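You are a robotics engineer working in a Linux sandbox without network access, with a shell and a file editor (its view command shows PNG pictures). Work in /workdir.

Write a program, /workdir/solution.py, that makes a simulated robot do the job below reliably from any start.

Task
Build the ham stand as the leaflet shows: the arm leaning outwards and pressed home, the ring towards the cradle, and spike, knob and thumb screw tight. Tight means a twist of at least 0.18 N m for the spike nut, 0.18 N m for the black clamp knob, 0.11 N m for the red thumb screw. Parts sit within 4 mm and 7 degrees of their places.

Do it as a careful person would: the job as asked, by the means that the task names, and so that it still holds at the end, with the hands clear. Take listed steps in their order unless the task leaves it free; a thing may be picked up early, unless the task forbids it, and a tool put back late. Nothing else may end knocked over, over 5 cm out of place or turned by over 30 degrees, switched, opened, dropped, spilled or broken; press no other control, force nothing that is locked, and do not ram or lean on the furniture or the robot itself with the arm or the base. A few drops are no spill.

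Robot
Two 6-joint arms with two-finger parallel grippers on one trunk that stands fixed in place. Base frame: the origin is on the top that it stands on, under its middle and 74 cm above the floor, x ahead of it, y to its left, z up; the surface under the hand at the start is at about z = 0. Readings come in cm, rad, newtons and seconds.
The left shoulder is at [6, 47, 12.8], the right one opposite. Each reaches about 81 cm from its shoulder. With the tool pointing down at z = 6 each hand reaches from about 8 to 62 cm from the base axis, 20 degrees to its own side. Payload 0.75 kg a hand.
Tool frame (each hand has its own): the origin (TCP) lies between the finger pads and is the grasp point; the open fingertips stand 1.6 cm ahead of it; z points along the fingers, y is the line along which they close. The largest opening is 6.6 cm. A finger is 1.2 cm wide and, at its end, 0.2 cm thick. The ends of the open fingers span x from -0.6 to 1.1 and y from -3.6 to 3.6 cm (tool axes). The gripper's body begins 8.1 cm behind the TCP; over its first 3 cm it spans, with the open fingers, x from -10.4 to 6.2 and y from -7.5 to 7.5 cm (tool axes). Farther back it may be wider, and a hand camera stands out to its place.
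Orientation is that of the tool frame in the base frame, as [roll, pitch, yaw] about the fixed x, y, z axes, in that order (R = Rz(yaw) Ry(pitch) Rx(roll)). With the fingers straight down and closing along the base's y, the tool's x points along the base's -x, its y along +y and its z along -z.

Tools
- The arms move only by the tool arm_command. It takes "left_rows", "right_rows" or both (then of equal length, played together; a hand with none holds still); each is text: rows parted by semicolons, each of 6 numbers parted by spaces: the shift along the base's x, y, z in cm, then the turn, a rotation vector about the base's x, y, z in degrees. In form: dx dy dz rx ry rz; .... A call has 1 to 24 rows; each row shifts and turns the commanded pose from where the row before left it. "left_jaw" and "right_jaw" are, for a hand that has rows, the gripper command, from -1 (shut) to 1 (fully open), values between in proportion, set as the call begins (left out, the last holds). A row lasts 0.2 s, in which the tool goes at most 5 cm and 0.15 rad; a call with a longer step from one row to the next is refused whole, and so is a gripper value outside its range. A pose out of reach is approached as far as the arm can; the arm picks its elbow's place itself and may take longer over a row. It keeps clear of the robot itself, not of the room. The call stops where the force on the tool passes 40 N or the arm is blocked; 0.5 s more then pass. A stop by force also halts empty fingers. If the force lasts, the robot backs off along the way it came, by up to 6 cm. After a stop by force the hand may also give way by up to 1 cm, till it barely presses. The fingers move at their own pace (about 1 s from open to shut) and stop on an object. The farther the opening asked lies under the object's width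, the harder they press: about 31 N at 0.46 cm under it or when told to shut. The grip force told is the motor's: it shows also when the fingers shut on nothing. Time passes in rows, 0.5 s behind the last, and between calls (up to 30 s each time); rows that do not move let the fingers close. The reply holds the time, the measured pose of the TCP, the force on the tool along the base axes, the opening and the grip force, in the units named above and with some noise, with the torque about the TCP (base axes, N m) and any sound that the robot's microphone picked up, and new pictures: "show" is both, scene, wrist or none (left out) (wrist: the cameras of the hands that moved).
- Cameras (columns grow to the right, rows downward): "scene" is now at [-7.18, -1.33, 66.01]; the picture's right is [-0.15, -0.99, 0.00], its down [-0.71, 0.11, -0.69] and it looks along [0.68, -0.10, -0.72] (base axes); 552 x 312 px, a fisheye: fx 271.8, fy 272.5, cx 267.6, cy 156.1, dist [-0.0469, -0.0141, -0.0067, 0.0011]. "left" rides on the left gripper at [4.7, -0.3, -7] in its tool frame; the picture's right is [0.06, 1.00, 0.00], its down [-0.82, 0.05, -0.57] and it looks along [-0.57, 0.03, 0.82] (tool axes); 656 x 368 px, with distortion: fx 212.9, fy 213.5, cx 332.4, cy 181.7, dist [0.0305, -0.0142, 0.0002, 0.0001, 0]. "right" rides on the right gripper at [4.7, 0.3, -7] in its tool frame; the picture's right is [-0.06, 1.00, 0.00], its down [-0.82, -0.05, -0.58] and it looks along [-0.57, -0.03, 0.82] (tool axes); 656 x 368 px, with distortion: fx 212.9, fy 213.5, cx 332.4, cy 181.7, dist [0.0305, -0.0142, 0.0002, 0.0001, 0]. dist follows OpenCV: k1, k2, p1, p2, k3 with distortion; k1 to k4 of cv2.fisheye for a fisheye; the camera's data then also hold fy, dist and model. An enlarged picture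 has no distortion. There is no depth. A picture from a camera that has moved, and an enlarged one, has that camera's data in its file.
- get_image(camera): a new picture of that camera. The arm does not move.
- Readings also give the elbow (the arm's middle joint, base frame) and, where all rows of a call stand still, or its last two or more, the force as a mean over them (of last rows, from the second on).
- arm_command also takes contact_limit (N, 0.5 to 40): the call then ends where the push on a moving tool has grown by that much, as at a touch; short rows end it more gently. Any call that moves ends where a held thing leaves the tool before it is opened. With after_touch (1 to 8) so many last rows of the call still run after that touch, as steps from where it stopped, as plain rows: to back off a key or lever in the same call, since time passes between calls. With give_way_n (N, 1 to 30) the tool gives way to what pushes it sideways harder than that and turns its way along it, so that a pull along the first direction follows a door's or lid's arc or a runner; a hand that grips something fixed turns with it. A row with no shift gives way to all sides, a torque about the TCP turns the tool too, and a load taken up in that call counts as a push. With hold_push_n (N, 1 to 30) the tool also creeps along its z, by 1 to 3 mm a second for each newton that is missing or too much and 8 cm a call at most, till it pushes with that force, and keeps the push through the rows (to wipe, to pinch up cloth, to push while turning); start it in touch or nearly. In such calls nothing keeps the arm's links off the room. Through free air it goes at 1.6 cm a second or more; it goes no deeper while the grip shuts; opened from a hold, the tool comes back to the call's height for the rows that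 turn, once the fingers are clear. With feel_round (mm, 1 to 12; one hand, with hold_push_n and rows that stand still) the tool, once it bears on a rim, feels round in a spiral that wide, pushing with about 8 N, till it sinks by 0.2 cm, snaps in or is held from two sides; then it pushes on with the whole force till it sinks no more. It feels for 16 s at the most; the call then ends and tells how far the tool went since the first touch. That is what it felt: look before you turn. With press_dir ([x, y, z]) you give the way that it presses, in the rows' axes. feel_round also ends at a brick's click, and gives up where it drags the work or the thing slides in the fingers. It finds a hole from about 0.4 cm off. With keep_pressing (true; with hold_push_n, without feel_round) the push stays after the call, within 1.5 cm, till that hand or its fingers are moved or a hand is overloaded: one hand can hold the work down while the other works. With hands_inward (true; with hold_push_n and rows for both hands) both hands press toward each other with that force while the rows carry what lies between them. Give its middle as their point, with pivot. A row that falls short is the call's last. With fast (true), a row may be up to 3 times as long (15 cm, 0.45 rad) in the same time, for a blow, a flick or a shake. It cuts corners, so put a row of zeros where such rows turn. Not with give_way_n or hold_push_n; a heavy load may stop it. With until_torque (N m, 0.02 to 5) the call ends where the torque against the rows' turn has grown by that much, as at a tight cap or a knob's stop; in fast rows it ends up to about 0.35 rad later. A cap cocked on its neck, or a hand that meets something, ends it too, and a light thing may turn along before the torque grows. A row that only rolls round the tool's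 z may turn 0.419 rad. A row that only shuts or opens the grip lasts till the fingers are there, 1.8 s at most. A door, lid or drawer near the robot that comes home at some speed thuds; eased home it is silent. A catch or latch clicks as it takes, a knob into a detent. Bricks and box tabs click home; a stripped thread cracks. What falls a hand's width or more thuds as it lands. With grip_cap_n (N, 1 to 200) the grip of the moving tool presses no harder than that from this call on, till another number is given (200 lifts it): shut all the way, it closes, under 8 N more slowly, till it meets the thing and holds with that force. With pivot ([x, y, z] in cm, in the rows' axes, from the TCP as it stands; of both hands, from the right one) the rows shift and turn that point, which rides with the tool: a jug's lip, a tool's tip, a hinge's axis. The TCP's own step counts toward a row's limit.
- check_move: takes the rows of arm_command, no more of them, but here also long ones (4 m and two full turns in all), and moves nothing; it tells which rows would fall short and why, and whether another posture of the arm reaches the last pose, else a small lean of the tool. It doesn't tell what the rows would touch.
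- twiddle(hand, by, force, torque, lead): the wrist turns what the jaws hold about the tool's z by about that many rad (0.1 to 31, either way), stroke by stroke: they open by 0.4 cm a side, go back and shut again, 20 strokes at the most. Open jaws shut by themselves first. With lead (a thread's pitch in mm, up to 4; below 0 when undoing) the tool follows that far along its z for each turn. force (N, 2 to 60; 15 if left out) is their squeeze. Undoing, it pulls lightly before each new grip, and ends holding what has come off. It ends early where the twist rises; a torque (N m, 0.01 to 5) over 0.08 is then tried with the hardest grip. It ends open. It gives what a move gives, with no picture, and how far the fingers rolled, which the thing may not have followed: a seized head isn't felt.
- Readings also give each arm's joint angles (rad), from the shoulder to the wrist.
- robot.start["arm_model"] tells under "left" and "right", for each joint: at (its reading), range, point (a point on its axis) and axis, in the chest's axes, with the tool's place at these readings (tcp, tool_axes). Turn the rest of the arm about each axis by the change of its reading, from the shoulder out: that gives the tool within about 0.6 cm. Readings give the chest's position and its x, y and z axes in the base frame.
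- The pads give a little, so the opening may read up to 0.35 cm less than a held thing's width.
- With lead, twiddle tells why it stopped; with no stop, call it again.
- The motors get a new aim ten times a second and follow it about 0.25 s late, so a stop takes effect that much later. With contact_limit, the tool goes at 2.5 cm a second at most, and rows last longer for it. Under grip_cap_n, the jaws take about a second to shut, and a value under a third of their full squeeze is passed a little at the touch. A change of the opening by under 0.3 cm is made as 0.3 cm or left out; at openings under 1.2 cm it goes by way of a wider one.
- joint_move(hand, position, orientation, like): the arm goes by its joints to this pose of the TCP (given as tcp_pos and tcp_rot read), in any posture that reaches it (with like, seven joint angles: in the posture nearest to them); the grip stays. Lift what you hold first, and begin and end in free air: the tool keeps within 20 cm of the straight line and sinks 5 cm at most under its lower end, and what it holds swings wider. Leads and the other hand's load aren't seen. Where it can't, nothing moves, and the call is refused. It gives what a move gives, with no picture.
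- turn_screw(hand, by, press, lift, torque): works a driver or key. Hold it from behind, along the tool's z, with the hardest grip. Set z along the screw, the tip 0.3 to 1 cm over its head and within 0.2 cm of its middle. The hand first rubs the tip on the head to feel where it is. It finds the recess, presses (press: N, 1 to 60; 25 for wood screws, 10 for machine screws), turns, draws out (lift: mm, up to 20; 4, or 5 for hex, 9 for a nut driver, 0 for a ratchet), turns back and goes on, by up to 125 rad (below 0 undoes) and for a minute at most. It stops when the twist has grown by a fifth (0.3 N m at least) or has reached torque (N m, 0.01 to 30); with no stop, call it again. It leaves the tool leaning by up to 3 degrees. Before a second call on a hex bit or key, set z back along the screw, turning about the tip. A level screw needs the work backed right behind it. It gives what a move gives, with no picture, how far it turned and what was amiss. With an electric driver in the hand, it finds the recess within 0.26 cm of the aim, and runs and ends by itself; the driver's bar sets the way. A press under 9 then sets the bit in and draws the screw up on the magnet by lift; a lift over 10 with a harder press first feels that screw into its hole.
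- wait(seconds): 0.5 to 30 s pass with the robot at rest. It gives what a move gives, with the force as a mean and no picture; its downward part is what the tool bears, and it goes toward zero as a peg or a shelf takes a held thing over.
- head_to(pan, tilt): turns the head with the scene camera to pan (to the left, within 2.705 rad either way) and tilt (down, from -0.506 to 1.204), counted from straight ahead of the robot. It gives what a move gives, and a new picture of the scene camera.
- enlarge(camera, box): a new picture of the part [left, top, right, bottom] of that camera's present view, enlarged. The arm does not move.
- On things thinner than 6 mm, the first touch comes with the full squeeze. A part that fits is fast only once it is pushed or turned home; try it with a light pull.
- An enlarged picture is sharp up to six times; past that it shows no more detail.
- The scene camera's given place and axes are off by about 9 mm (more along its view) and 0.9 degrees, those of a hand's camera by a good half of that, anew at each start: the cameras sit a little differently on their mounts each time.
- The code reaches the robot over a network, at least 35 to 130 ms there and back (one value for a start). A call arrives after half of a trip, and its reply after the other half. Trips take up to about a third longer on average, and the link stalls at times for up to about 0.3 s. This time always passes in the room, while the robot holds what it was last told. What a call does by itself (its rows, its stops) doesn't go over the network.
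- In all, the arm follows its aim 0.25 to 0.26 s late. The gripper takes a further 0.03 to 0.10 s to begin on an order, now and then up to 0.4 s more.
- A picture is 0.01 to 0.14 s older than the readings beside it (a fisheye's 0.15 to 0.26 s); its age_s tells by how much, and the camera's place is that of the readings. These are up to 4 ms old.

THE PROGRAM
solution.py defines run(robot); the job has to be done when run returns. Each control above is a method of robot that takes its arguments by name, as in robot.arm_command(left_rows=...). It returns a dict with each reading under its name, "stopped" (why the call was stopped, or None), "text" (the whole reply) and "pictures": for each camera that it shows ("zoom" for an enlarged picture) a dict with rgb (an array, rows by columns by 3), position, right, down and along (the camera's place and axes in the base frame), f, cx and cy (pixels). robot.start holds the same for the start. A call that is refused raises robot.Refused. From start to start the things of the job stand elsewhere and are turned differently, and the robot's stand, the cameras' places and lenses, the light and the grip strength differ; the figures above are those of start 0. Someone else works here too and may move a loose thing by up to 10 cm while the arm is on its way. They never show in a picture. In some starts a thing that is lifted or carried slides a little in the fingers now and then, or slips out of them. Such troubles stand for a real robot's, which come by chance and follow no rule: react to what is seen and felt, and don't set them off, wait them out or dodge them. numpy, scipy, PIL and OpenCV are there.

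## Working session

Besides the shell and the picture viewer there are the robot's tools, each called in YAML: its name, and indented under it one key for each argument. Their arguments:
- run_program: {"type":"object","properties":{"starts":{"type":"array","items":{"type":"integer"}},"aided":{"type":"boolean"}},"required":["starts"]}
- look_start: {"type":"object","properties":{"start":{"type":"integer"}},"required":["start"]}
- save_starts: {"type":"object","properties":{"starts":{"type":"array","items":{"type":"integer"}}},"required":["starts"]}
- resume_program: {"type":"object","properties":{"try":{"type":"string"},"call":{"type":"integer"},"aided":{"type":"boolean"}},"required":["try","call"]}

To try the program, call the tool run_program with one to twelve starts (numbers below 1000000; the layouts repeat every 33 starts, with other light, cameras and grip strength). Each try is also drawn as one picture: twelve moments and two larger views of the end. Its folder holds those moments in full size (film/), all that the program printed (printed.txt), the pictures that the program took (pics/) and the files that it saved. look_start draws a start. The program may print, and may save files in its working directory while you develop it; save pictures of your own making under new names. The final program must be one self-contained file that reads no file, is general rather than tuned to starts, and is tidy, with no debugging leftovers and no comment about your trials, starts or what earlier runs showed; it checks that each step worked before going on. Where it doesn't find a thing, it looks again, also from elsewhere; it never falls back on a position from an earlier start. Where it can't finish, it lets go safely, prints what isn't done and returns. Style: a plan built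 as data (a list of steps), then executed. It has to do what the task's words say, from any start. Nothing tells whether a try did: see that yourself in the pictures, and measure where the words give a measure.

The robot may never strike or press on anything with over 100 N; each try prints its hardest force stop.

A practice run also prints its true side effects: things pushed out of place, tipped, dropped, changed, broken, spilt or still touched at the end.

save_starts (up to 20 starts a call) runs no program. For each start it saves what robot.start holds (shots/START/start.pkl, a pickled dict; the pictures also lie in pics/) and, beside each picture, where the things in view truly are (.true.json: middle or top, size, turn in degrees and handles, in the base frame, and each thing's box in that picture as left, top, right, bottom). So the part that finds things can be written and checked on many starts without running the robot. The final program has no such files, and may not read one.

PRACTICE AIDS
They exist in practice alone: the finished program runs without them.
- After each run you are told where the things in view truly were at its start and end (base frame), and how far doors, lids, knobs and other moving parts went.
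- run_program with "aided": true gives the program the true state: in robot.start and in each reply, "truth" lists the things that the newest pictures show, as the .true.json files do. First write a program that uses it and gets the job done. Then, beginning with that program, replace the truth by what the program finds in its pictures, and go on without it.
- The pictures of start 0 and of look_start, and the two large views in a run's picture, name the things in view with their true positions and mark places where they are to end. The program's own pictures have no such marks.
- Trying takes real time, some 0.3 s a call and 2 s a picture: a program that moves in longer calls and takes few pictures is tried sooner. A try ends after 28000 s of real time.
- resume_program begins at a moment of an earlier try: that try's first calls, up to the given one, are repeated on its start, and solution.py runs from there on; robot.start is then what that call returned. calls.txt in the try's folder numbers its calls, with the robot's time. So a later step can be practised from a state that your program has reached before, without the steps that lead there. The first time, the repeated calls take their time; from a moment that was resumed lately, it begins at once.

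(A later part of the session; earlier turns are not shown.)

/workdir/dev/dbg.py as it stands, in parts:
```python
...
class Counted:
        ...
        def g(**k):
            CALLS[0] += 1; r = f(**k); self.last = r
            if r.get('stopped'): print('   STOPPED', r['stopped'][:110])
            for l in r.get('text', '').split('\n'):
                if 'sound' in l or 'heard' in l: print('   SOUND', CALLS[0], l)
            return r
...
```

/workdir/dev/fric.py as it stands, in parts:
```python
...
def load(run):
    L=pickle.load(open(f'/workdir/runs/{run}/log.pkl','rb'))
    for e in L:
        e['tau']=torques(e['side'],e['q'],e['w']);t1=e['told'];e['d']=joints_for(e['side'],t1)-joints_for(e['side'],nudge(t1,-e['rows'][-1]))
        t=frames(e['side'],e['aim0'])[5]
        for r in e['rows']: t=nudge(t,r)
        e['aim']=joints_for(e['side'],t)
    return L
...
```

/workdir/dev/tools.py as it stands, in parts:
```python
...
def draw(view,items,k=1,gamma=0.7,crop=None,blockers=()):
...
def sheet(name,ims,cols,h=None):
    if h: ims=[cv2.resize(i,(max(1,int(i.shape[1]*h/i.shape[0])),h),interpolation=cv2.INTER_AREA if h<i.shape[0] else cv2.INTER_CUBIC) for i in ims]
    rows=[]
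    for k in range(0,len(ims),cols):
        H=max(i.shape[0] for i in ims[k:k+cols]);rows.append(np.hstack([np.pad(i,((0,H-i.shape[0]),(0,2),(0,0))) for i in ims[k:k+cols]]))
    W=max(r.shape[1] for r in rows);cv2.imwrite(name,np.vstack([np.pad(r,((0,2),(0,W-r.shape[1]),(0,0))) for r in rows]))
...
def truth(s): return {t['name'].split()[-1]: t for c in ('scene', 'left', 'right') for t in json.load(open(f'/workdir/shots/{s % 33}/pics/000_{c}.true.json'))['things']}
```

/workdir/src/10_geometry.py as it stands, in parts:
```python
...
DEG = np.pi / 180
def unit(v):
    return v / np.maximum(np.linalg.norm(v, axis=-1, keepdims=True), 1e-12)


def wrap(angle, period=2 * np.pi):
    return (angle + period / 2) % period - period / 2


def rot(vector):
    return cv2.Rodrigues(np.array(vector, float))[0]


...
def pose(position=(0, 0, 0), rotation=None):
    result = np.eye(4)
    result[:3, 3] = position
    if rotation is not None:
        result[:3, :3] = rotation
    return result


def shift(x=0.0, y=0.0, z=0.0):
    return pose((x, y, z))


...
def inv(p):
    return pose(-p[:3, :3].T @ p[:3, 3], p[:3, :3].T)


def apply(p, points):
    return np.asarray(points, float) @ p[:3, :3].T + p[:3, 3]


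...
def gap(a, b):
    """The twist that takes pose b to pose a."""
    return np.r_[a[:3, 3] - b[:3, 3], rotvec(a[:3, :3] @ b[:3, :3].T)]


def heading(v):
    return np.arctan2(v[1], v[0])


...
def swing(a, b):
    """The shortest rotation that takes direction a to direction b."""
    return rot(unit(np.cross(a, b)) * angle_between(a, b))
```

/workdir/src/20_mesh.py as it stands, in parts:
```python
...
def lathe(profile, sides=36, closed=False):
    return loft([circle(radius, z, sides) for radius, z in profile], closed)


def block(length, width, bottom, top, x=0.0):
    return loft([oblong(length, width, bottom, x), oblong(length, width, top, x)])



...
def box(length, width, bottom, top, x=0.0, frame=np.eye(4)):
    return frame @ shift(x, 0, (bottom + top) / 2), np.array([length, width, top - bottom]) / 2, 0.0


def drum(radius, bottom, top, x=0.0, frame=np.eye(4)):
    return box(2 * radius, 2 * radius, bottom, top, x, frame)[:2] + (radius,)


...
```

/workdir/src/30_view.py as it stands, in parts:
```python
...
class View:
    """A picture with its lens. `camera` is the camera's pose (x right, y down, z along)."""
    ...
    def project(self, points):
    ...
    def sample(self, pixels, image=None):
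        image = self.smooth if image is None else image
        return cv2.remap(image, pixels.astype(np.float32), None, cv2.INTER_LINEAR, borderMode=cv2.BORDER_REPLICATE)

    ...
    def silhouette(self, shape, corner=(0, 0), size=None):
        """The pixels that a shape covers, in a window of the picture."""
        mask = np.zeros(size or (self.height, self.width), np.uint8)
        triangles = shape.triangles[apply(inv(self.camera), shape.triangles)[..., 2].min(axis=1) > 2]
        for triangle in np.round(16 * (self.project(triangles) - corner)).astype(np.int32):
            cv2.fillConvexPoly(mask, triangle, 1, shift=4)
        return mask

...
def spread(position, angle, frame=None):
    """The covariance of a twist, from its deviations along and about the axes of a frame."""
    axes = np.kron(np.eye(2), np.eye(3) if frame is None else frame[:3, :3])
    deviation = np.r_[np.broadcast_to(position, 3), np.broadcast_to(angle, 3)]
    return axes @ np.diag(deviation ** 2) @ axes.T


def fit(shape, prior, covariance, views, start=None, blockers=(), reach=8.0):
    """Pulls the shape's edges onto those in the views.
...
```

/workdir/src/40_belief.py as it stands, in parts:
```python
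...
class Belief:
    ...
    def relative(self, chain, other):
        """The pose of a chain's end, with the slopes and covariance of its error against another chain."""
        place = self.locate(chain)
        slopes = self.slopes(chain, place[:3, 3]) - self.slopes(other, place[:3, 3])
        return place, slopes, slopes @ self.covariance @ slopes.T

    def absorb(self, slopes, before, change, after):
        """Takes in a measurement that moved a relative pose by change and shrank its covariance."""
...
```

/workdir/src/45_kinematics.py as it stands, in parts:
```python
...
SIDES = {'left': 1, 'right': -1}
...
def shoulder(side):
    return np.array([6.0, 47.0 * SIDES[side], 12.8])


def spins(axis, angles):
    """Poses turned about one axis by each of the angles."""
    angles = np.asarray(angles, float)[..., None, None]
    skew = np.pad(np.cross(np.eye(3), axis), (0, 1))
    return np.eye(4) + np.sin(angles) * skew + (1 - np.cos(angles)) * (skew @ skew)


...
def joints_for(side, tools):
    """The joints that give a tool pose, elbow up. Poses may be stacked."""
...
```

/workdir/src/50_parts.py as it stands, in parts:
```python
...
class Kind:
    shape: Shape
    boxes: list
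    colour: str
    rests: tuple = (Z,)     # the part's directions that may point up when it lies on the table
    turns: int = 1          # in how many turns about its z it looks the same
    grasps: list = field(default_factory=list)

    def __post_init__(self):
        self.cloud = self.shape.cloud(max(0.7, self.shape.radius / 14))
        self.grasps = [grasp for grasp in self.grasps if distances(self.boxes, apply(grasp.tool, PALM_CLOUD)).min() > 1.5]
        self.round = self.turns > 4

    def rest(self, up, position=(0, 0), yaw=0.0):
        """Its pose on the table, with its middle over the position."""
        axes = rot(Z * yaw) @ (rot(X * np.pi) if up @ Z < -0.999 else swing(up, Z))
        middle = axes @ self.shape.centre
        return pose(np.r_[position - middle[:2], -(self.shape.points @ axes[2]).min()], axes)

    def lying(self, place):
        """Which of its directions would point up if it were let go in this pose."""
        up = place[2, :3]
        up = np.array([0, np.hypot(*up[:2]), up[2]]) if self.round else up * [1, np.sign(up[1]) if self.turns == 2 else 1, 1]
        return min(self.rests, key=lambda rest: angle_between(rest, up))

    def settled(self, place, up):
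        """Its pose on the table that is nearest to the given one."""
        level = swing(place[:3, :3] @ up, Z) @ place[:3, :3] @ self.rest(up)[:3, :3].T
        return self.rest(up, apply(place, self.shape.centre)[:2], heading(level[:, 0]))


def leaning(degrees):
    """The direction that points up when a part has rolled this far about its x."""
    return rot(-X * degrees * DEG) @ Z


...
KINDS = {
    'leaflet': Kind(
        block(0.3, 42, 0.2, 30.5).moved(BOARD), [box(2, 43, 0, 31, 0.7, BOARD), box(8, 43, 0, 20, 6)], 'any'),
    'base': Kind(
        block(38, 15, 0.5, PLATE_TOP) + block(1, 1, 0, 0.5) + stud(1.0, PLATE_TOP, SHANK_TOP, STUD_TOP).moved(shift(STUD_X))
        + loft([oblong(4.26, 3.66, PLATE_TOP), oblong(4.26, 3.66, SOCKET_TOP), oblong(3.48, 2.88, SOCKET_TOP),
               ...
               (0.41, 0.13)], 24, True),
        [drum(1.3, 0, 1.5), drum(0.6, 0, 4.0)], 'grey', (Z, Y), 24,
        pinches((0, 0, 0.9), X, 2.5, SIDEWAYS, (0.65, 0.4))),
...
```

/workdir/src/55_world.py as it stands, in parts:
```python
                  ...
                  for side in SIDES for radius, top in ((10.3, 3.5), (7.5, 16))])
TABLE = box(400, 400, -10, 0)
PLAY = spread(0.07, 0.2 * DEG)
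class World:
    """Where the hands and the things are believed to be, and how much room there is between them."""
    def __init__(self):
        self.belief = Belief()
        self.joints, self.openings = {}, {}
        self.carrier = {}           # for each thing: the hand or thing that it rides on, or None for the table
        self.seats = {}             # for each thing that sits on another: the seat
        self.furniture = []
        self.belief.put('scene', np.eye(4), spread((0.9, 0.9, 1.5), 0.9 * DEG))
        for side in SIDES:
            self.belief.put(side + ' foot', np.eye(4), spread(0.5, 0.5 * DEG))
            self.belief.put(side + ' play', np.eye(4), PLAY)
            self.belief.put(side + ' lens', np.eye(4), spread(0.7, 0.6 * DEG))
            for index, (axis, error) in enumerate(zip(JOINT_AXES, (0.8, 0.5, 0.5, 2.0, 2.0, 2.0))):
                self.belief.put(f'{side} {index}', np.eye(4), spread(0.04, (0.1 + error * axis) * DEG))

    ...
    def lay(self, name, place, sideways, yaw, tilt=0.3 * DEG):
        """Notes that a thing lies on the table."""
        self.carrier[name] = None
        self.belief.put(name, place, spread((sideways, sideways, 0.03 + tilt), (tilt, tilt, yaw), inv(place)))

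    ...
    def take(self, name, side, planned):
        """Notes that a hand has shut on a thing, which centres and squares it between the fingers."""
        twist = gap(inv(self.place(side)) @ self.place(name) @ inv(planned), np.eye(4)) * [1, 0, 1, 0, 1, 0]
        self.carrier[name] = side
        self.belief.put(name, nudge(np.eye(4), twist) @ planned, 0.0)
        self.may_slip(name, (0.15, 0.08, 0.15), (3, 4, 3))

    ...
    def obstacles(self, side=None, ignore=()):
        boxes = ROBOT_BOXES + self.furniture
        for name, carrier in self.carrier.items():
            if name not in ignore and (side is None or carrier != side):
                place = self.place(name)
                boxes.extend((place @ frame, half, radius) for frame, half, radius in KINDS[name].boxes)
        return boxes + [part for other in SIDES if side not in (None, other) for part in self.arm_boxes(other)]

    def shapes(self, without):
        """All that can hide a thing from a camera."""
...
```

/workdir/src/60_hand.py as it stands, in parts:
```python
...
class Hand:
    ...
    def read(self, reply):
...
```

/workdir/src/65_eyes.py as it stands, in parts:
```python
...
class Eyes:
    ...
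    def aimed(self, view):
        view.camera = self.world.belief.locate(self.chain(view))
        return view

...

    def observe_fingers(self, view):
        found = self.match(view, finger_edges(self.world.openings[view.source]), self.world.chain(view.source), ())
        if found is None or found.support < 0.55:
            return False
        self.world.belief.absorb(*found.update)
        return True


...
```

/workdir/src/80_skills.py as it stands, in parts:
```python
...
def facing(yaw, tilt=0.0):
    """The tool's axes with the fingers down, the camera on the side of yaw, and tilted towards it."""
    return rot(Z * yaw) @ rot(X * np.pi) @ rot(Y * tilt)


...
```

```bash
cd /workdir; python - <<'E'
p='src/50_parts.py';s=open(p).read()
a=s.index("    def lying(self, place):");b=s.index("def leaning(degrees)")
s=s[:a]+'''    def settled(self, place):
        """Its pose on the table that is nearest to the given one."""
        place, up = min(product(place @ self.spins, self.rests), key=lambda pair: -(pair[0][2, :3] @ pair[1]).round(6))
        level = swing(place[:3, :3] @ up, Z) @ place[:3, :3] @ self.rest(up)[:3, :3].T
        return self.rest(up, apply(place, self.shape.centre)[:2], heading(level[:, 0]))

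    def yaws(self, up, step):
        """The turns on the table that differ from each other."""
        return np.arange(0, 2 * np.pi / (self.turns if abs(up[2]) > 0.9 else 1) - 1e-6, max(step, self.round * 0.27))


'''+s[b:]
s=s.replace("""        self.round = self.turns > 4
""","""        self.round = self.turns > 4
        self.spins = spins(Z, np.arange(self.turns) * 2 * np.pi / self.turns)
""")
s=s.replace("max(step, self.round * 0.27))","step)")
open(p,'w').write(s)
E
cat > src/70_survey.py <<'E'


# ---------------------------------------------------------------- finding things

def soft(value, low, high):
    return np.clip((value - low) / (high - low), 0, 1).astype(np.float32)


def grown(mask, pixels):
    return cv2.dilate(mask, cv2.getStructuringElement(cv2.MORPH_ELLIPSE, (2 * pixels + 1,) * 2))


@dataclass
class Sighting:
    name: str
    place: np.ndarray
    floor: float
    score: float


class Chart(View):
    """Pictures taken from one point, redrawn as a single view straight down onto the table."""
    SCALE = 8       # pixels for each cm

    def __init__(self, views, low, high):
        eye = views[0].eye
        x, y = (np.arange(top, bottom, -1 / self.SCALE) for top, bottom in zip(high, low))
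        ground = np.dstack([*np.meshgrid(x, y, indexing='ij'), np.zeros((len(x), len(y)))])
        rgb, self.seen = np.zeros(ground.shape, np.uint8), np.zeros(ground.shape[:2], bool)
        for view in views:
            pixels = view.project(ground)
            inside = view.inside(pixels, 1) & (unit(ground - eye) @ view.camera[:3, 2] > 0.47)
            rgb[inside] = view.sample(pixels, view.rgb)[inside]
            self.seen |= inside
        super().__init__(dict(rgb=rgb, f=eye[2] * self.SCALE, cx=(high[1] - eye[1]) * self.SCALE,
                              cy=(high[0] - eye[0]) * self.SCALE, position=eye, right=-Y, down=-X, along=-Z))
        self.source, self.mount = views[0].source, views[0].mount + [inv(views[0].camera) @ self.camera]
        self.colours = self.sort_colours()

    def sort_colours(self):
        """For each colour, how much each pixel has it. All are judged against the table's green."""
        logs = np.log(cv2.GaussianBlur(self.rgb.astype(np.float32), (0, 0), 1.3) + 6)
        tone = np.dstack([logs[..., 0] - logs[..., 1], logs[..., 2] - logs[..., 1], logs.mean(axis=2)])
        lit = tone[self.seen & (tone[..., 2] > np.log(50))]
        green = -np.maximum(lit[:, 0] + lit[:, 1], 2 * lit[:, 0] + lit[:, 1] / 3)
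        red, blue, light = (tone - np.median(lit[green > np.percentile(green, 96) - 0.1], axis=0)).transpose(2, 0, 1)
        other = np.max([soft(red + blue, 0.06, 0.2), soft(red, 0.15, 0.3), soft(light, -0.9, -1.3)], axis=0)
        gold = soft(red, 0.2, 0.35) * soft(blue + 0.25 * red, -0.1, -0.3)
        scarlet = soft(red, 0.5, 0.8) * (1 - gold)
        grey = other * (1 - gold) * (1 - scarlet)
        return {'any': other, 'gold': gold, 'red': scarlet, 'grey': grey, 'black': grey * soft(light, -0.7, -1.1)}

    def point(self, pixel, height=0.0):
        """Where the ray through a pixel has this height."""
        ray = self.camera[:3, :3] @ np.r_[(pixel - self.middle) / self.focal, 1]
        return self.eye + ray * (height - self.eye[2]) / ray[2]

    def table_top(self):
        """The top of the table, as a flat box."""
        bare = cv2.morphologyEx(np.uint8(self.seen & (self.colours['any'] < 0.3)), cv2.MORPH_OPEN, np.ones((15, 15)))
        outline = max(cv2.findContours(bare, cv2.RETR_EXTERNAL, cv2.CHAIN_APPROX_SIMPLE)[0], key=cv2.contourArea)
        corners = np.array([self.point(pixel) for pixel in cv2.boxPoints(cv2.minAreaRect(outline))])
        frame = pose(corners.mean(axis=0), rot(Z * wrap(heading(corners[1] - corners[0]), np.pi / 2)))
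        return box(*np.ptp(apply(inv(frame), corners), axis=0)[:2], -1, 0, frame=frame)

    def spots(self, kind, free, count):
        """The pixels round which there is the most of a kind's colour."""
        width = max(kind.shape.radius * self.SCALE / 2, 6)
        small = cv2.resize(self.colours[kind.colour] * free, None, fx=0.25, fy=0.25, interpolation=cv2.INTER_AREA)
        density = cv2.GaussianBlur(small, (0, 0), width / 4)
        rows, columns = np.nonzero((density == grown(density, int(width / 2))) & (density > 0.15))
        return [np.array([columns[index], rows[index]]) * 4 + 1.5 for index in np.argsort(-density[rows, columns])[:count]]

    def overlay(self, kind, guess, other, free):
        """Slides a pose to where its silhouette agrees best with what stands out from the table."""
        middle = apply(guess, kind.shape.centre)
        pixels, slack = self.project(apply(guess, kind.shape.points)), int(kind.shape.radius * self.SCALE * 0.6) + 4
        low, size = pixels.min(axis=0).astype(int) - 8, np.ptp(pixels, axis=0).astype(int) + 17
        inside = self.silhouette(kind.shape.moved(guess), low, tuple(size[::-1])).astype(np.float32)
        rows, columns = (np.arange(low[axis] - slack, low[axis] + size[axis] + slack) for axis in (1, 0))
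        common, covered, seen, around = (
            cv2.matchTemplate(image.take(rows, 0, mode='clip').take(columns, 1, mode='clip'), mask, cv2.TM_CCORR)
            for image, mask in ((other * self.colours[kind.colour], inside), (other, inside), (free, inside),
                                (other, grown(inside, 7) - inside)))
        agreement = (common + 2 * covered) / 3 / (np.maximum(seen, 0.6 * inside.sum()) + around)
        row, column = np.unravel_index(agreement.argmax(), agreement.shape)
        moved = self.point(self.project(middle) + [column - slack, row - slack], middle[2])
        return agreement.max(), common[row, column] / max(seen[row, column], 1), pose(moved - middle) @ guess

    def sightings(self, name, free, blockers, floor, count):
        """The likeliest places of a thing among the free pixels."""
        kind, result = KINDS[name], []
        other = self.colours['any'] * free
        for pixel in self.spots(kind, free, count):
            guesses = []
            for up in kind.rests:
                height = floor + apply(kind.rest(up), kind.shape.centre)[2]
                guesses += [self.overlay(kind, shift(z=floor) @ kind.rest(up, self.point(pixel, height)[:2], yaw), other, free)
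                            for yaw in kind.yaws(up, np.pi / 12)]
            guesses.sort(key=lambda guess: -guess[0])
            for agreement, colour, guess in guesses[:4]:
                if agreement > max(0.42, guesses[0][0] - 0.15) and colour > 0.4:
                    place, _, support = fit(kind.shape, guess, spread((1, 1, 0.7), (0.03, 0.03, 0.2)), [self],
                                            blockers=blockers, reach=4 + kind.shape.radius / 2)
                    middle = apply(place, kind.shape.centre)
                    level = self.point(self.project(middle), apply(guess, kind.shape.centre)[2])
                    place = shift(z=floor) @ kind.settled(pose(level - middle) @ place)
                    result.append(Sighting(name, place, floor, self.overlay(kind, place, other, free)[0] + support))
        return result


BY_SIZE = (('leaflet',), ('base',), ('holder', 'arm', 'dish', 'cradle', 'ring'), ('spacer', 'knob', 'nut', 'washer', 'screw'))


def recognise(world, eyes, chart):
    """Lays the things that the world lacks into it, as far as the chart shows them."""
    for group in BY_SIZE:
        names = [name for name in group if name not in world.carrier]
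        if not names:
            continue
        frame, half, _ = world.table
        top = eyes.aimed(chart).silhouette(block(*2 * half[:2] - 1.5, -0.1, 0).moved(frame @ shift(z=0.5))) * chart.seen
        blockers = world.shapes(without=None) + ROBOT_SHAPES
        free = np.float32(top > grown(np.max([chart.silhouette(shape) for shape in blockers], axis=0), 5))
        found = [sighting for name in names for sighting in chart.sightings(name, free, blockers, 0.0, 2 + len(names))]
        taken = np.zeros_like(top)
        for sighting in sorted(found, key=lambda sighting: -sighting.score):
            mask = chart.silhouette(KINDS[sighting.name].shape.moved(sighting.place))
            if sighting.name not in world.carrier and sighting.score > 1.1 and (mask & taken).sum() < 0.3 * mask.sum():
                taken |= mask
                world.lay(sighting.name, sighting.place, 2.0, 3 * DEG)
                print('found', sighting.name, '%.2f' % sighting.score, end='; ')
                eyes.anchor(chart, sighting)
E
python - <<'E'
p='/workdir/src/55_world.py';s=open(p).read()
s=s.replace("TABLE = box(400","""ROBOT_SHAPES = ([lathe([(5.5, 0), (5.5, 6), (3.6, 11)], 12),
                 lathe([(2.8, 0), (2.8, 40)], 8).moved(pose(10 * Z, swing(Z, np.array([-9, 0, 52]))))]
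                + [(lathe([(10.5, 0), (10.5, 3.5), (7.5, 8), (7.5, 16)], 12) + block(14, 11, 0, 9, -10))
                   .moved(pose(shoulder(side) * [1, 1, 0])) for side in SIDES])
TABLE = box(400""")
s=s.replace("""        self.furniture = []
""","""        self.table, self.walls = None, []
""").replace("ROBOT_BOXES + self.furniture","ROBOT_BOXES + self.walls")
open(p,'w').write(s)
p='/workdir/src/65_eyes.py';s=open(p).read()
s=s.replace("""    def observe_fingers(self""","""    def anchor(self, view, sighting):
        \"\"\"Ties a thing that has just been found to the camera that saw it.\"\"\"
        shape, chain = KINDS[sighting.name].shape, self.world.chain(sighting.name)
        prior, slopes, covariance = self.world.belief.relative(chain, self.chain(self.aimed(view)))
        place, after, _ = fit(shape, prior, covariance, [view], blockers=self.world.shapes(sighting.name), reach=4)
        self.world.belief.absorb(slopes, covariance, gap(place, prior), after)

    def observe_fingers(self""")
open(p,'w').write(s)
E
cat > dev/surveytest.py <<'E'
exec(open('/workdir/dev/tools.py').read())
class FakeEyes(Eyes):
    def __init__(self,w): self.world=w
def test(s,V,joints=None):
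    w=World();e=FakeEyes(w)
    for side in SIDES:
        a=np.radians(-65*SIDES[side]);w.joints[side]=joints[side] if joints else joints_for(side,pose([6+25*np.cos(a),47*SIDES[side]-25*np.sin(a),25],facing(-a+np.pi)));w.openings[side]=6.6
    for v in V: v.source='scene';v.mount=[V[0].told,'scene',inv(V[0].told)@v.told]
    t0=time.time();c=Chart(V,(-18,-88),(84,80));w.table=c.table_top();recognise(w,e,c);T=truth(s)
    print('\n',s,'%.0fs'%(time.time()-t0),'table',w.table[0][:2,3].round(),(2*w.table[1][:2]).round(),end=' ')
    for n,t in T.items():
        if n not in w.carrier: print(n,'MISSING',end=' ');continue
        p=w.place(n);k=KINDS[n];d=apply(p,k.shape.centre)[:2]-t['centre'][:2]
        print(n[:4],d.round(1),'' if k.round or n=='leaflet' else '%.0f'%np.degrees(wrap(heading(p[:3,0])-t['yaw']*DEG)),end=' ')
    print()
    return draw(e.aimed(c),[(KINDS[n].shape,w.place(n)) for n in w.carrier],1,1.)[120:740,60:1280]
if __name__=='__main__':
    ims=[]
    for s in (0,2,8,14):
        d=pickle.load(open(f'runs/010_start{s}/survey.pkl','rb'));ims.append(test(s,[View(p) for p in [d['raw']]+d['tiles']]))
    sheet('tmp/a.png',ims,2,380)
E
python dev/surveytest.py
```

```text
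found leaflet 1.45; found base 1.78; found holder 1.87; found cradle 1.74; found arm 1.65; found dish 1.53; found ring 1.29; found washer 1.75; found knob 1.66; found screw 1.62; found spacer 1.59; 
 0 23s table [33. -1.] [ 85. 135.] base [-0.2  0.3] -1 dish [0.2 0.3]  spac [-0.1 -0.2]  crad [0.1 0.7] 179 ring [-1.   0.1] -1 wash [-0.5  0. ]  nut MISSING arm [-0.7  0.3] -0 knob [-1.2  0.4]  scre [-0.4  0.7] 3 hold [-0.8  0.2] -1 leaf [-2.7  0.8]  
found leaflet 1.36; found base 1.83; found holder 1.79; found arm 1.69; found dish 1.46; found cradle 1.43; found ring 1.35; found spacer 1.80; found washer 1.69; found knob 1.66; found screw 1.41; 
 2 23s table [33.  5.] [ 86. 136.] base [0.7 0.8] -0 dish [0.8 1. ]  spac [0.9 1. ]  crad [0.9 1.1] -0 ring [0.6 0.9] 0 wash [0.8 0.9]  nut MISSING arm [0.6 1. ] 1 knob [0.6 0.9]  scre [0.7 1. ] -6 hold [0.7 0.9] 0 leaf [-1.7  1.3]  
found leaflet 1.16; found base 1.83; found holder 1.87; found arm 1.68; found dish 1.54; found cradle 1.51; found ring 1.47; found spacer 1.81; found knob 1.67; found screw 1.61; found washer 1.44; 
 8 25s table [28. -0.] [ 87. 139.] base [ 0.6 -0.6] -1 dish [ 1.2 -0.5]  spac [ 1.6 -0.1]  crad [ 0.7 -0.1] -1 ring [-0.2 -0.5] -0 wash [ 0.1 -0.4]  nut MISSING arm [ 0.6 -0.9] -1 knob [-0.  -0.9]  scre [ 0.3 -1. ] -3 leaf [-3.7 -2.6]  hold [ 0.2 -0.9] -1 
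found leaflet 1.24; found base 1.79; found holder 1.86; found arm 1.62; found cradle 1.53; found dish 1.52; found ring 1.52; found knob 1.70; found washer 1.66; found screw 1.52; found spacer 1.41; 
 14 22s table [36. -5.] [ 84. 136.] base [ 0.3 -1. ] -0 dish [ 0.2 -1.3]  spac [ 0.1 -1.4]  crad [ 0.5 -1. ] 179 ring [ 0.2 -0.9] -0 wash [-0.5 -0.6]  nut MISSING arm [-0.  -1.2] -0 knob [ 0.2 -1. ]  scre [ 0.1 -1.1] -0 hold [ 0.  -1.2] -0 leaf [-12.5  -1.9]  
```

View /workdir/tmp/a.png

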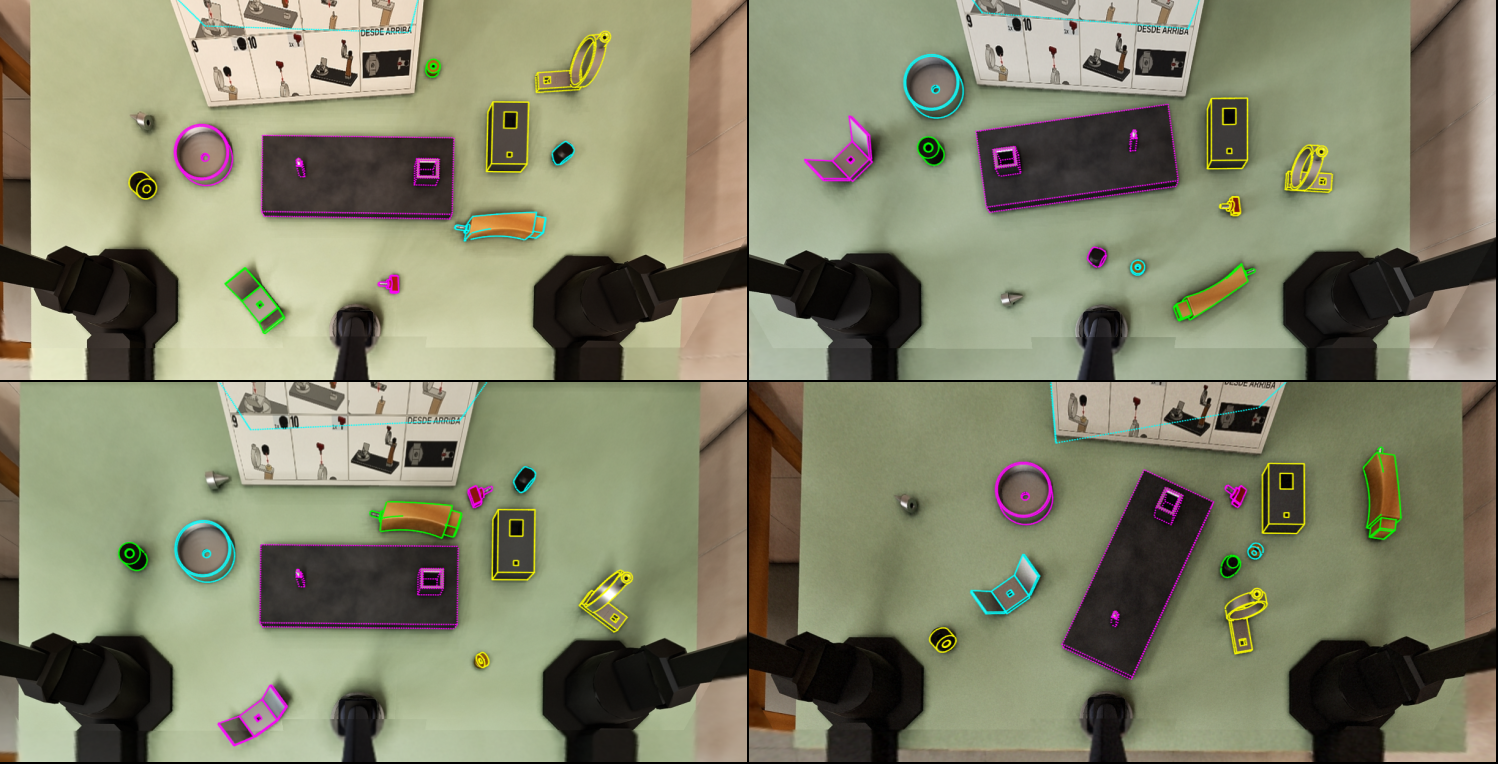

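```bash
cd /workdir; python - <<'E'
p='src/70_survey.py';s=open(p).read()
s=s.replace("np.maximum(seen, 0.6 * inside.sum())","np.maximum(seen, min(0.6 * inside.sum(), 9000))")
a=s.index("            guesses = []\n");b=s.index("BY_SIZE =")
s=s[:a]+'''            for up in kind.rests:
                height = floor + apply(kind.rest(up), kind.shape.centre)[2]
                guesses = sorted((self.overlay(kind, shift(z=floor) @ kind.rest(up, self.point(pixel, height)[:2], yaw),
                                               other, free) for yaw in kind.yaws(up, np.pi / 12)), key=lambda guess: -guess[0])
                for agreement, colour, guess in guesses[:4]:
                    if agreement > max(0.42, guesses[0][0] - 0.15) and colour > 0.4:
                        place, _, support = fit(kind.shape, guess, spread((1, 1, 0.7), (0.03, 0.03, 0.2)), [self],
                                                blockers=blockers, reach=4 + kind.shape.radius / 2)
                        middle = apply(place, kind.shape.centre)
                        place = shift(z=floor) @ kind.settled(pose(self.point(self.project(middle), height) - middle) @ place)
                        score = self.overlay(kind, place, other, free)[0] + support - 0.2 * (up is not kind.rests[0])
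                        result.append(Sighting(name, place, floor, score))
        return result


'''+s[b:]
open(p,'w').write(s)
p='src/50_parts.py';s=open(p).read()
s=s.replace("[drum(1.3, 0, 1.5), drum(0.6, 0, 4.0)], 'grey', (Z, Y)","[drum(1.3, 0, 1.5), drum(0.6, 0, 4.0)], 'grey', (Y, Z)")
s=s.replace("# the part's directions that may point up when it lies on the table","# the part's directions that may point up when it lies on the table, likeliest first")
open(p,'w').write(s)
E
python dev/surveytest.py
```

```text
found leaflet 1.85; found base 1.81; found holder 1.88; found cradle 1.74; found arm 1.67; found dish 1.50; found ring 1.31; found spacer 1.81; found washer 1.77; found knob 1.68; found screw 1.52; 
 0 24s table [33. -1.] [ 85. 135.] base [-0.3 -0.3] -1 dish [ 0.  -0.5]  spac [ 0.4 -0.3]  crad [0.1 0.1] 179 ring [-0.8 -0.5] -0 wash [-0.5 -0.6]  nut MISSING arm [-0.7 -0.3] -0 knob [-0.9 -0.4]  scre [-0.4  0.1] 3 hold [-0.7 -0.4] -1 leaf [-1.9 -0.7]  
found leaflet 1.87; found base 1.83; found holder 1.78; found arm 1.75; found dish 1.46; found cradle 1.43; found ring 1.35; found spacer 1.80; found washer 1.69; found knob 1.56; found screw 1.42; found nut 1.36; 
 2 26s table [33.  5.] [ 86. 136.] base [0.5 1.3] -0 dish [0.6 1.5]  spac [0.7 1.5]  crad [0.7 1.6] -0 ring [0.4 1.4] 0 wash [0.6 1.3]  nut [0.5 1.4]  arm [0.4 1.4] 1 knob [0.5 1.3]  scre [0.5 1.5] -5 hold [0.4 1.4] 0 leaf [-0.5  1.9]  
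found leaflet 1.76; found base 1.83; found holder 1.87; found arm 1.68; found dish 1.53; found cradle 1.51; found ring 1.47; found spacer 1.79; found knob 1.68; found screw 1.60; found washer 1.51; found nut 1.29; 
 8 28s table [28. -0.] [ 87. 139.] base [ 0.6 -0.7] -1 dish [ 1.1 -0.6]  spac [ 1.4 -0.3]  crad [ 0.7 -0.4] -1 ring [ 0.  -0.6] -0 wash [ 0.3 -0.5]  nut [ 1.4 -0.6]  arm [ 0.7 -0.9] -1 knob [ 0.5 -1. ]  scre [ 0.4 -1. ] -3 leaf [ 0.  -1.6]  hold [ 0.3 -0.9] -1 
found leaflet 1.87; found base 1.80; found holder 1.84; found arm 1.62; found cradle 1.55; found dish 1.54; found ring 1.51; found washer 1.75; found knob 1.70; found spacer 1.66; found screw 1.53; 
 14 24s table [36. -5.] [ 84. 136.] base [0.2 0.2] 0 dish [0.1 0.1]  spac [0.4 0.3]  crad [0.3 0.3] 180 ring [0.3 0.3] 0 wash [0.2 0.2]  nut MISSING arm [0.1 0.4] 0 knob [0.3 0.3]  scre [0.1 0.3] -0 hold [0.1 0.3] -0 leaf [-1.1  0.3]  
```

View /workdir/tmp/a.png

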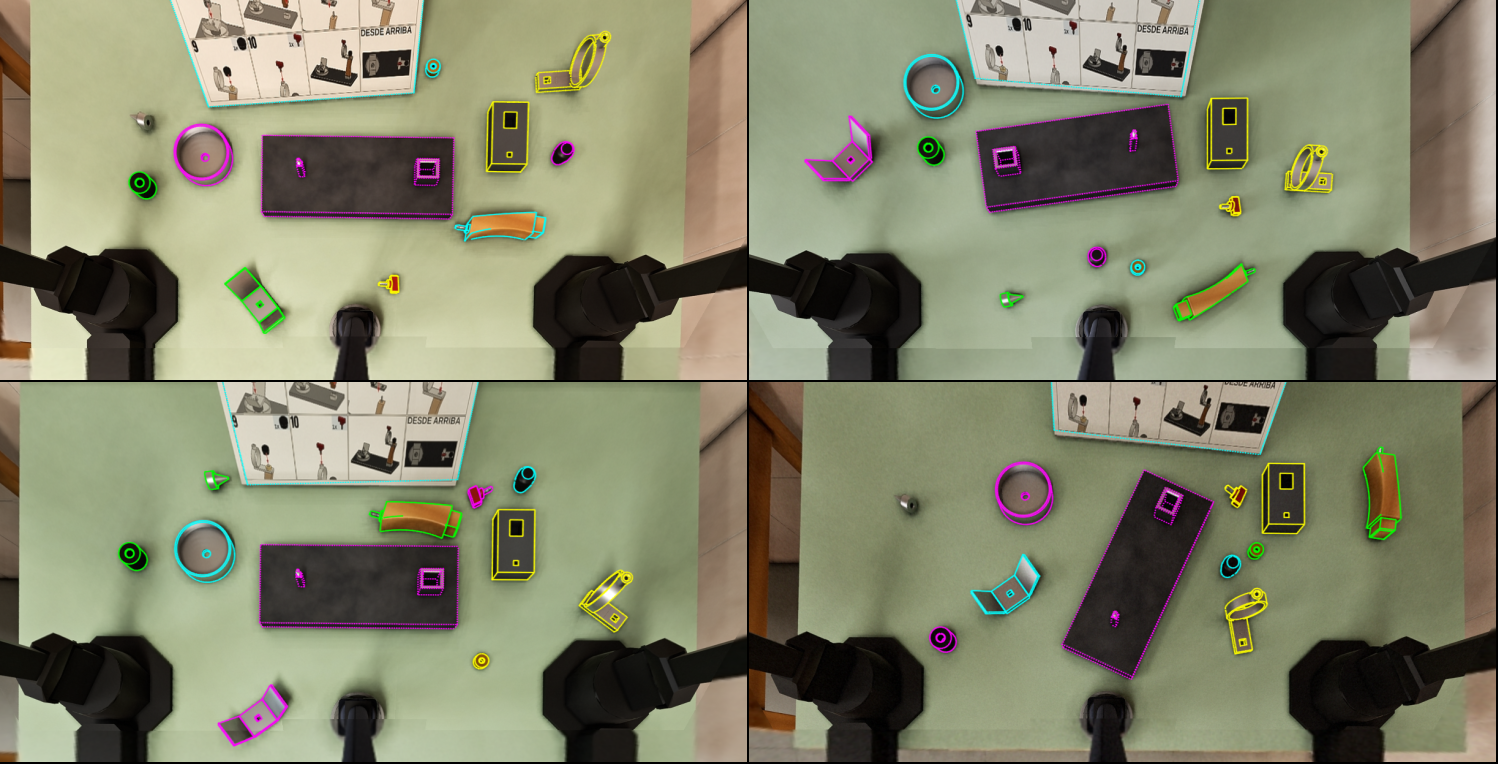

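```bash
cd /workdir; cat > tmp/t.py <<'E'
exec(open('/workdir/dev/surveytest.py').read().split("if __name__")[0])
ims=[]
for s in (0,2,8,14):
    d=pickle.load(open(f'runs/010_start{s}/survey.pkl','rb'));V=[View(p) for p in [d['raw']]+d['tiles']]
    for v in V: v.source='scene';v.mount=[]
    c=Chart(V,(-18,-88),(84,80));T=truth(s)
    for n in ('nut','ring','dish'):
        u=c.project(np.array(T[n]['centre'])).astype(int);r=32 if n=='nut' else 70;sl=np.s_[u[1]-r:u[1]+r,u[0]-r:u[0]+r]
        ims+=[c.rgb[sl][...,::-1],np.dstack([255*c.colours['any'][sl]]*3).astype('uint8')]
        free=np.zeros(c.seen.shape,'f4');free[sl]=1
        print(s,n,[(round(g.score,2),g.place[2,:3].round().tolist(),round(c.overlay(KINDS[n],g.place,c.colours['any']*free,free)[0],2)) for g in c.sightings(n,free,[],0,1)][::3])
sheet('tmp/a.png',ims,6,170)
E
python tmp/t.py
```

```text
0 nut []
0 ring [(np.float64(1.3), [0.0, 0.0, 1.0], np.float32(0.63)), (np.float64(0.44), [1.0, 0.0, 0.0], np.float32(0.43))]
0 dish [(np.float64(1.5), [0.0, 0.0, 1.0], np.float32(0.82))]
2 nut [(np.float64(1.36), [0.0, 1.0, 0.0], np.float32(0.62)), (np.float64(1.16), [0.0, 1.0, 0.0], np.float32(0.57))]
2 ring [(np.float64(1.36), [0.0, 0.0, 1.0], np.float32(0.7)), (np.float64(0.64), [1.0, 0.0, 0.0], np.float32(0.52)), (np.float64(0.43), [1.0, 0.0, 0.0], np.float32(0.46))]
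2 dish [(np.float64(1.46), [0.0, 0.0, 1.0], np.float32(0.81))]
8 nut [(np.float64(1.31), [0.0, 1.0, 0.0], np.float32(0.6)), (np.float64(0.91), [0.0, 1.0, 0.0], np.float32(0.55))]
8 ring [(np.float64(1.47), [0.0, 0.0, 1.0], np.float32(0.74)), (np.float64(0.98), [0.0, 0.0, 1.0], np.float32(0.64)), (np.float64(0.59), [1.0, 0.0, 0.0], np.float32(0.5))]
8 dish [(np.float64(1.54), [0.0, 0.0, 1.0], np.float32(0.87))]
14 nut [(np.float64(1.02), [0.0, 1.0, 0.0], np.float32(0.49)), (np.float64(1.05), [0.0, 1.0, 0.0], np.float32(0.49))]
14 ring [(np.float64(1.53), [0.0, 0.0, 1.0], np.float32(0.81)), (np.float64(0.66), [1.0, 0.0, 0.0], np.float32(0.59))]
14 dish [(np.float64(1.54), [0.0, 0.0, 1.0], np.float32(0.84))]
```

View /workdir/tmp/a.png

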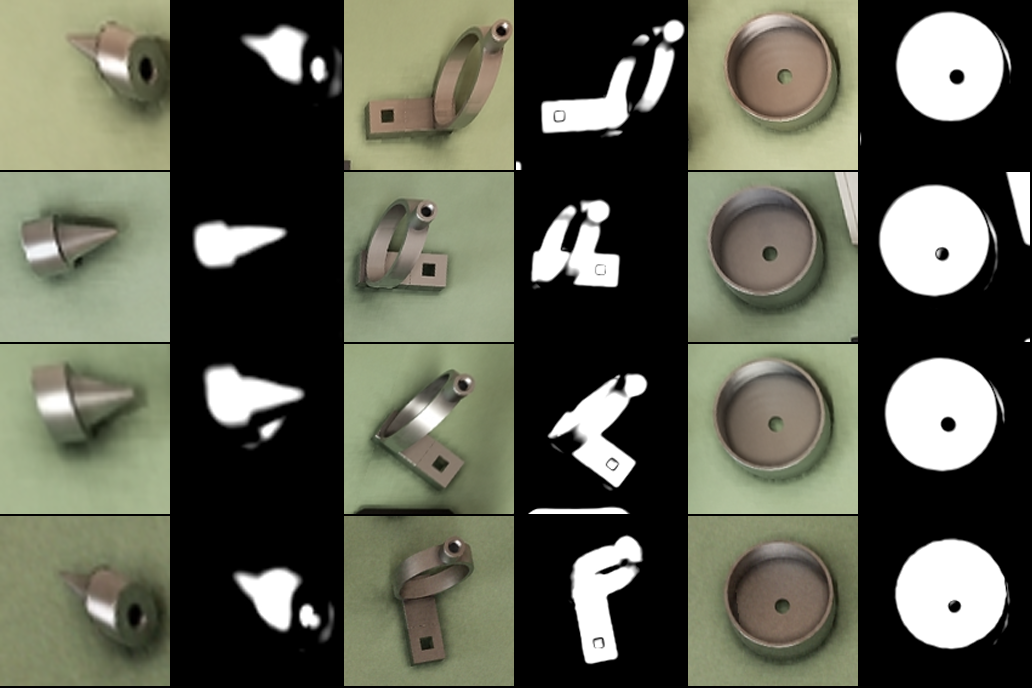

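```bash
cd /workdir; python - <<'E'
p='src/70_survey.py';s=open(p).read()
s=s.replace("""        gold = soft(red, 0.2""","""        bare = (1 - other) * self.seen
        around = cv2.blur(bare * light, (71, 71)) / (cv2.blur(bare, (71, 71)) + 0.02)
        other = np.maximum(other, 0.8 * soft(light - around, -0.3, -0.55))
        gold = soft(red, 0.2""")
s=s.replace("agreement > max(0.42,","agreement > max(0.38,").replace("sighting.score > 1.1","sighting.score > 1.0")
open(p,'w').write(s)
E
python tmp/t.py;python dev/surveytest.py | grep found
```

```text
0 nut [(np.float64(1.29), [0.0, 1.0, 0.0], np.float32(0.66)), (np.float64(1.28), [0.0, 1.0, 0.0], np.float32(0.66))]
0 ring [(np.float64(1.34), [0.0, 0.0, 1.0], np.float32(0.67)), (np.float64(0.84), [0.0, 0.0, 1.0], np.float32(0.54)), (np.float64(0.44), [1.0, 0.0, 0.0], np.float32(0.46))]
0 dish [(np.float64(1.53), [0.0, 0.0, 1.0], np.float32(0.85))]
2 nut [(np.float64(1.31), [0.0, 1.0, 0.0], np.float32(0.63)), (np.float64(0.97), [0.0, 1.0, 0.0], np.float32(0.6))]
2 ring [(np.float64(1.4), [0.0, 0.0, 1.0], np.float32(0.73)), (np.float64(1.08), [0.0, 0.0, 1.0], np.float32(0.6)), (np.float64(0.57), [1.0, 0.0, 0.0], np.float32(0.49))]
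2 dish [(np.float64(1.48), [0.0, 0.0, 1.0], np.float32(0.83))]
8 nut [(np.float64(1.32), [0.0, 1.0, 0.0], np.float32(0.64)), (np.float64(1.04), [0.0, 1.0, 0.0], np.float32(0.61))]
8 ring [(np.float64(1.5), [0.0, 0.0, 1.0], np.float32(0.76)), (np.float64(1.0), [0.0, 0.0, 1.0], np.float32(0.64)), (np.float64(0.51), [1.0, 0.0, 0.0], np.float32(0.46))]
8 dish [(np.float64(1.53), [0.0, 0.0, 1.0], np.float32(0.85))]
14 nut [(np.float64(1.18), [0.0, 1.0, 0.0], np.float32(0.67)), (np.float64(1.01), [0.0, 1.0, 0.0], np.float32(0.61))]
14 ring [(np.float64(1.54), [0.0, 0.0, 1.0], np.float32(0.83)), (np.float64(0.7), [1.0, 0.0, 0.0], np.float32(0.62))]
14 dish [(np.float64(1.56), [0.0, 0.0, 1.0], np.float32(0.87))]
found leaflet 1.84; found base 1.83; found holder 1.89; found cradle 1.72; found arm 1.60; found dish 1.54; found ring 1.35; found washer 1.78; found spacer 1.77; found knob 1.70; found screw 1.48; found nut 1.29; 
found leaflet 1.87; found base 1.83; found holder 1.79; found arm 1.66; found dish 1.48; found cradle 1.44; found ring 1.39; found spacer 1.80; found washer 1.66; found knob 1.51; found nut 1.36; found screw 1.35; 
found leaflet 1.76; found base 1.81; found holder 1.86; found arm 1.67; found dish 1.54; found cradle 1.53; found ring 1.50; found spacer 1.73; found knob 1.70; found screw 1.55; found washer 1.52; found nut 1.36; 
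found leaflet 1.87; found base 1.80; found holder 1.87; found arm 1.58; found dish 1.56; found cradle 1.56; found ring 1.52; found washer 1.75; found knob 1.68; found spacer 1.64; found screw 1.48; found nut 1.24; 
```

```bash
cd /workdir; grep -l -i "drag" dev/e*.py runs/*/solution.py | head; for r in 012_start31 012_start4 013_start4 011_start31; do echo == $r; head -c 1500 runs/$r/printed.txt | cut -c1-200 | head -16; done
```

```text
dev/e4.py
runs/007_start0/solution.py
== 012_start31
clock: 109.1
left_tcp_pos: [25.2, 34.99, 24.34]
left_tcp_rot: [-3.133, 0.002, 3.142]
left_force: [7.4, -3.6, 2.4]
left_mean force: [6.89, -3.44, 2.98]
left_ft_torque: [-0.26, -0.24, -0.01]
left_opening: 6.6
left_gripper_force: 0.1
left_joint angles: [0.555, -0.442, 0.0, 1.95, 0.007, 1.627, 0.553]
left_elbow: [-0.31, 50.91, 42.51]
right_tcp_pos: [32.63, -14.88, 21.8]
right_tcp_rot: [3.117, -0.461, -1.921]
right_force: [-6.3, -7.2, -5.2]
right_mean force: [-5.98, -7.29, -4.49]
right_ft_torque: [-0.17, 0.19, -0.05]
right_opening: 6.6
== 012_start4
clock: 108.2
left_tcp_pos: [25.19, 34.74, 24.66]
left_tcp_rot: [-3.133, 0.002, 3.134]
left_force: [5.9, -3.6, 2.3]
left_mean force: [5.89, -4.05, 2.97]
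left_ft_torque: [-0.26, -0.21, -0.01]
left_opening: 6.59
left_gripper_force: 0.1
left_joint angles: [0.564, -0.436, 0.0, 1.936, 0.007, 1.635, 0.555]
left_elbow: [-0.2, 50.9, 42.5]
right_tcp_pos: [32.72, -14.92, 21.66]
right_tcp_rot: [3.108, -0.464, -1.918]
right_force: [-4.5, -6.3, -4.5]
right_mean force: [-4.65, -5.42, -4.08]
right_ft_torque: [-0.19, 0.3, -0.04]
right_opening: 6.59
== 013_start4
zero1 0.81 s
0  -3.1  -3.1  -3.1  -3.1  -3.1  -3.1  -3.1  -3.1  -3.1  -3.1  -3.1  -3.1  -3.1  -3.1
1  -7.2  -7.2  -7.2  -7.2  -7.2  -7.2  -7.2  -7.2  -7.2  -7.2  -7.2  -7.2  -7.2  -7.2
2  -5.9  -5.9  -5.9  -5.9  -5.9  -5.9  -5.9  -5.9  -5.9  -5.9  -5.9  -5.9  -5.9  -5.9
4   9.6   9.6   9.6   9.6   9.6   9.6   9.6   9.6   9.6   9.6   9.6   9.6   9.6   9.6
6  -1.2  -1.2  -1.2  -1.2  -1.2  -1.2  -1.2  -1.2  -1.2  -1.2  -1.2  -1.2  -1.2  -1.2
7  -0.6  -0.6  -0.6  -0.6  -0.6  -0.6  -0.6  -0.6  -0.6  -0.6  -0.6  -0.6  -0.6  -0.6
8   4.9   4.9   4.9   4.9   4.9   4.9   4.9   4.9   4.9   4.9   4.9   4.9   4.9   4.9
zero12 3.00 s
0  -3.1  -3.1  -3.1  -3.1  -3.1  -3.1  -3.1  -3.1
1  -7.2  -7.2  -7.1  -7.1  -7.1  -7.1  -7.1  -7.1
2  -5.9  -5.9  -5.7  -5.7  -5.7  -5.7  -5.7  -5.7
4   9.6   9.6   9.3   9.3   9.3   9.3   9.3   9.3
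6  -1.2  -1.2  -1.2  -1.2  -1.2  -1.2  -1.2  -1.2
7  -0.6  -0.6  -0.6  -0.6  -0.6  -0.6  -0.6  -0.6
8   4.9   4.9   4.8   4.8   4.8   4.8   4.8   4.8
== 011_start31
right 1 6.6
right 0.3 4.3
right -0.3 2.3
right -0.85 0.41
left 1 6.6
left 0.3 4.3
left -0.3 2.3
left -0.85 0.41
```

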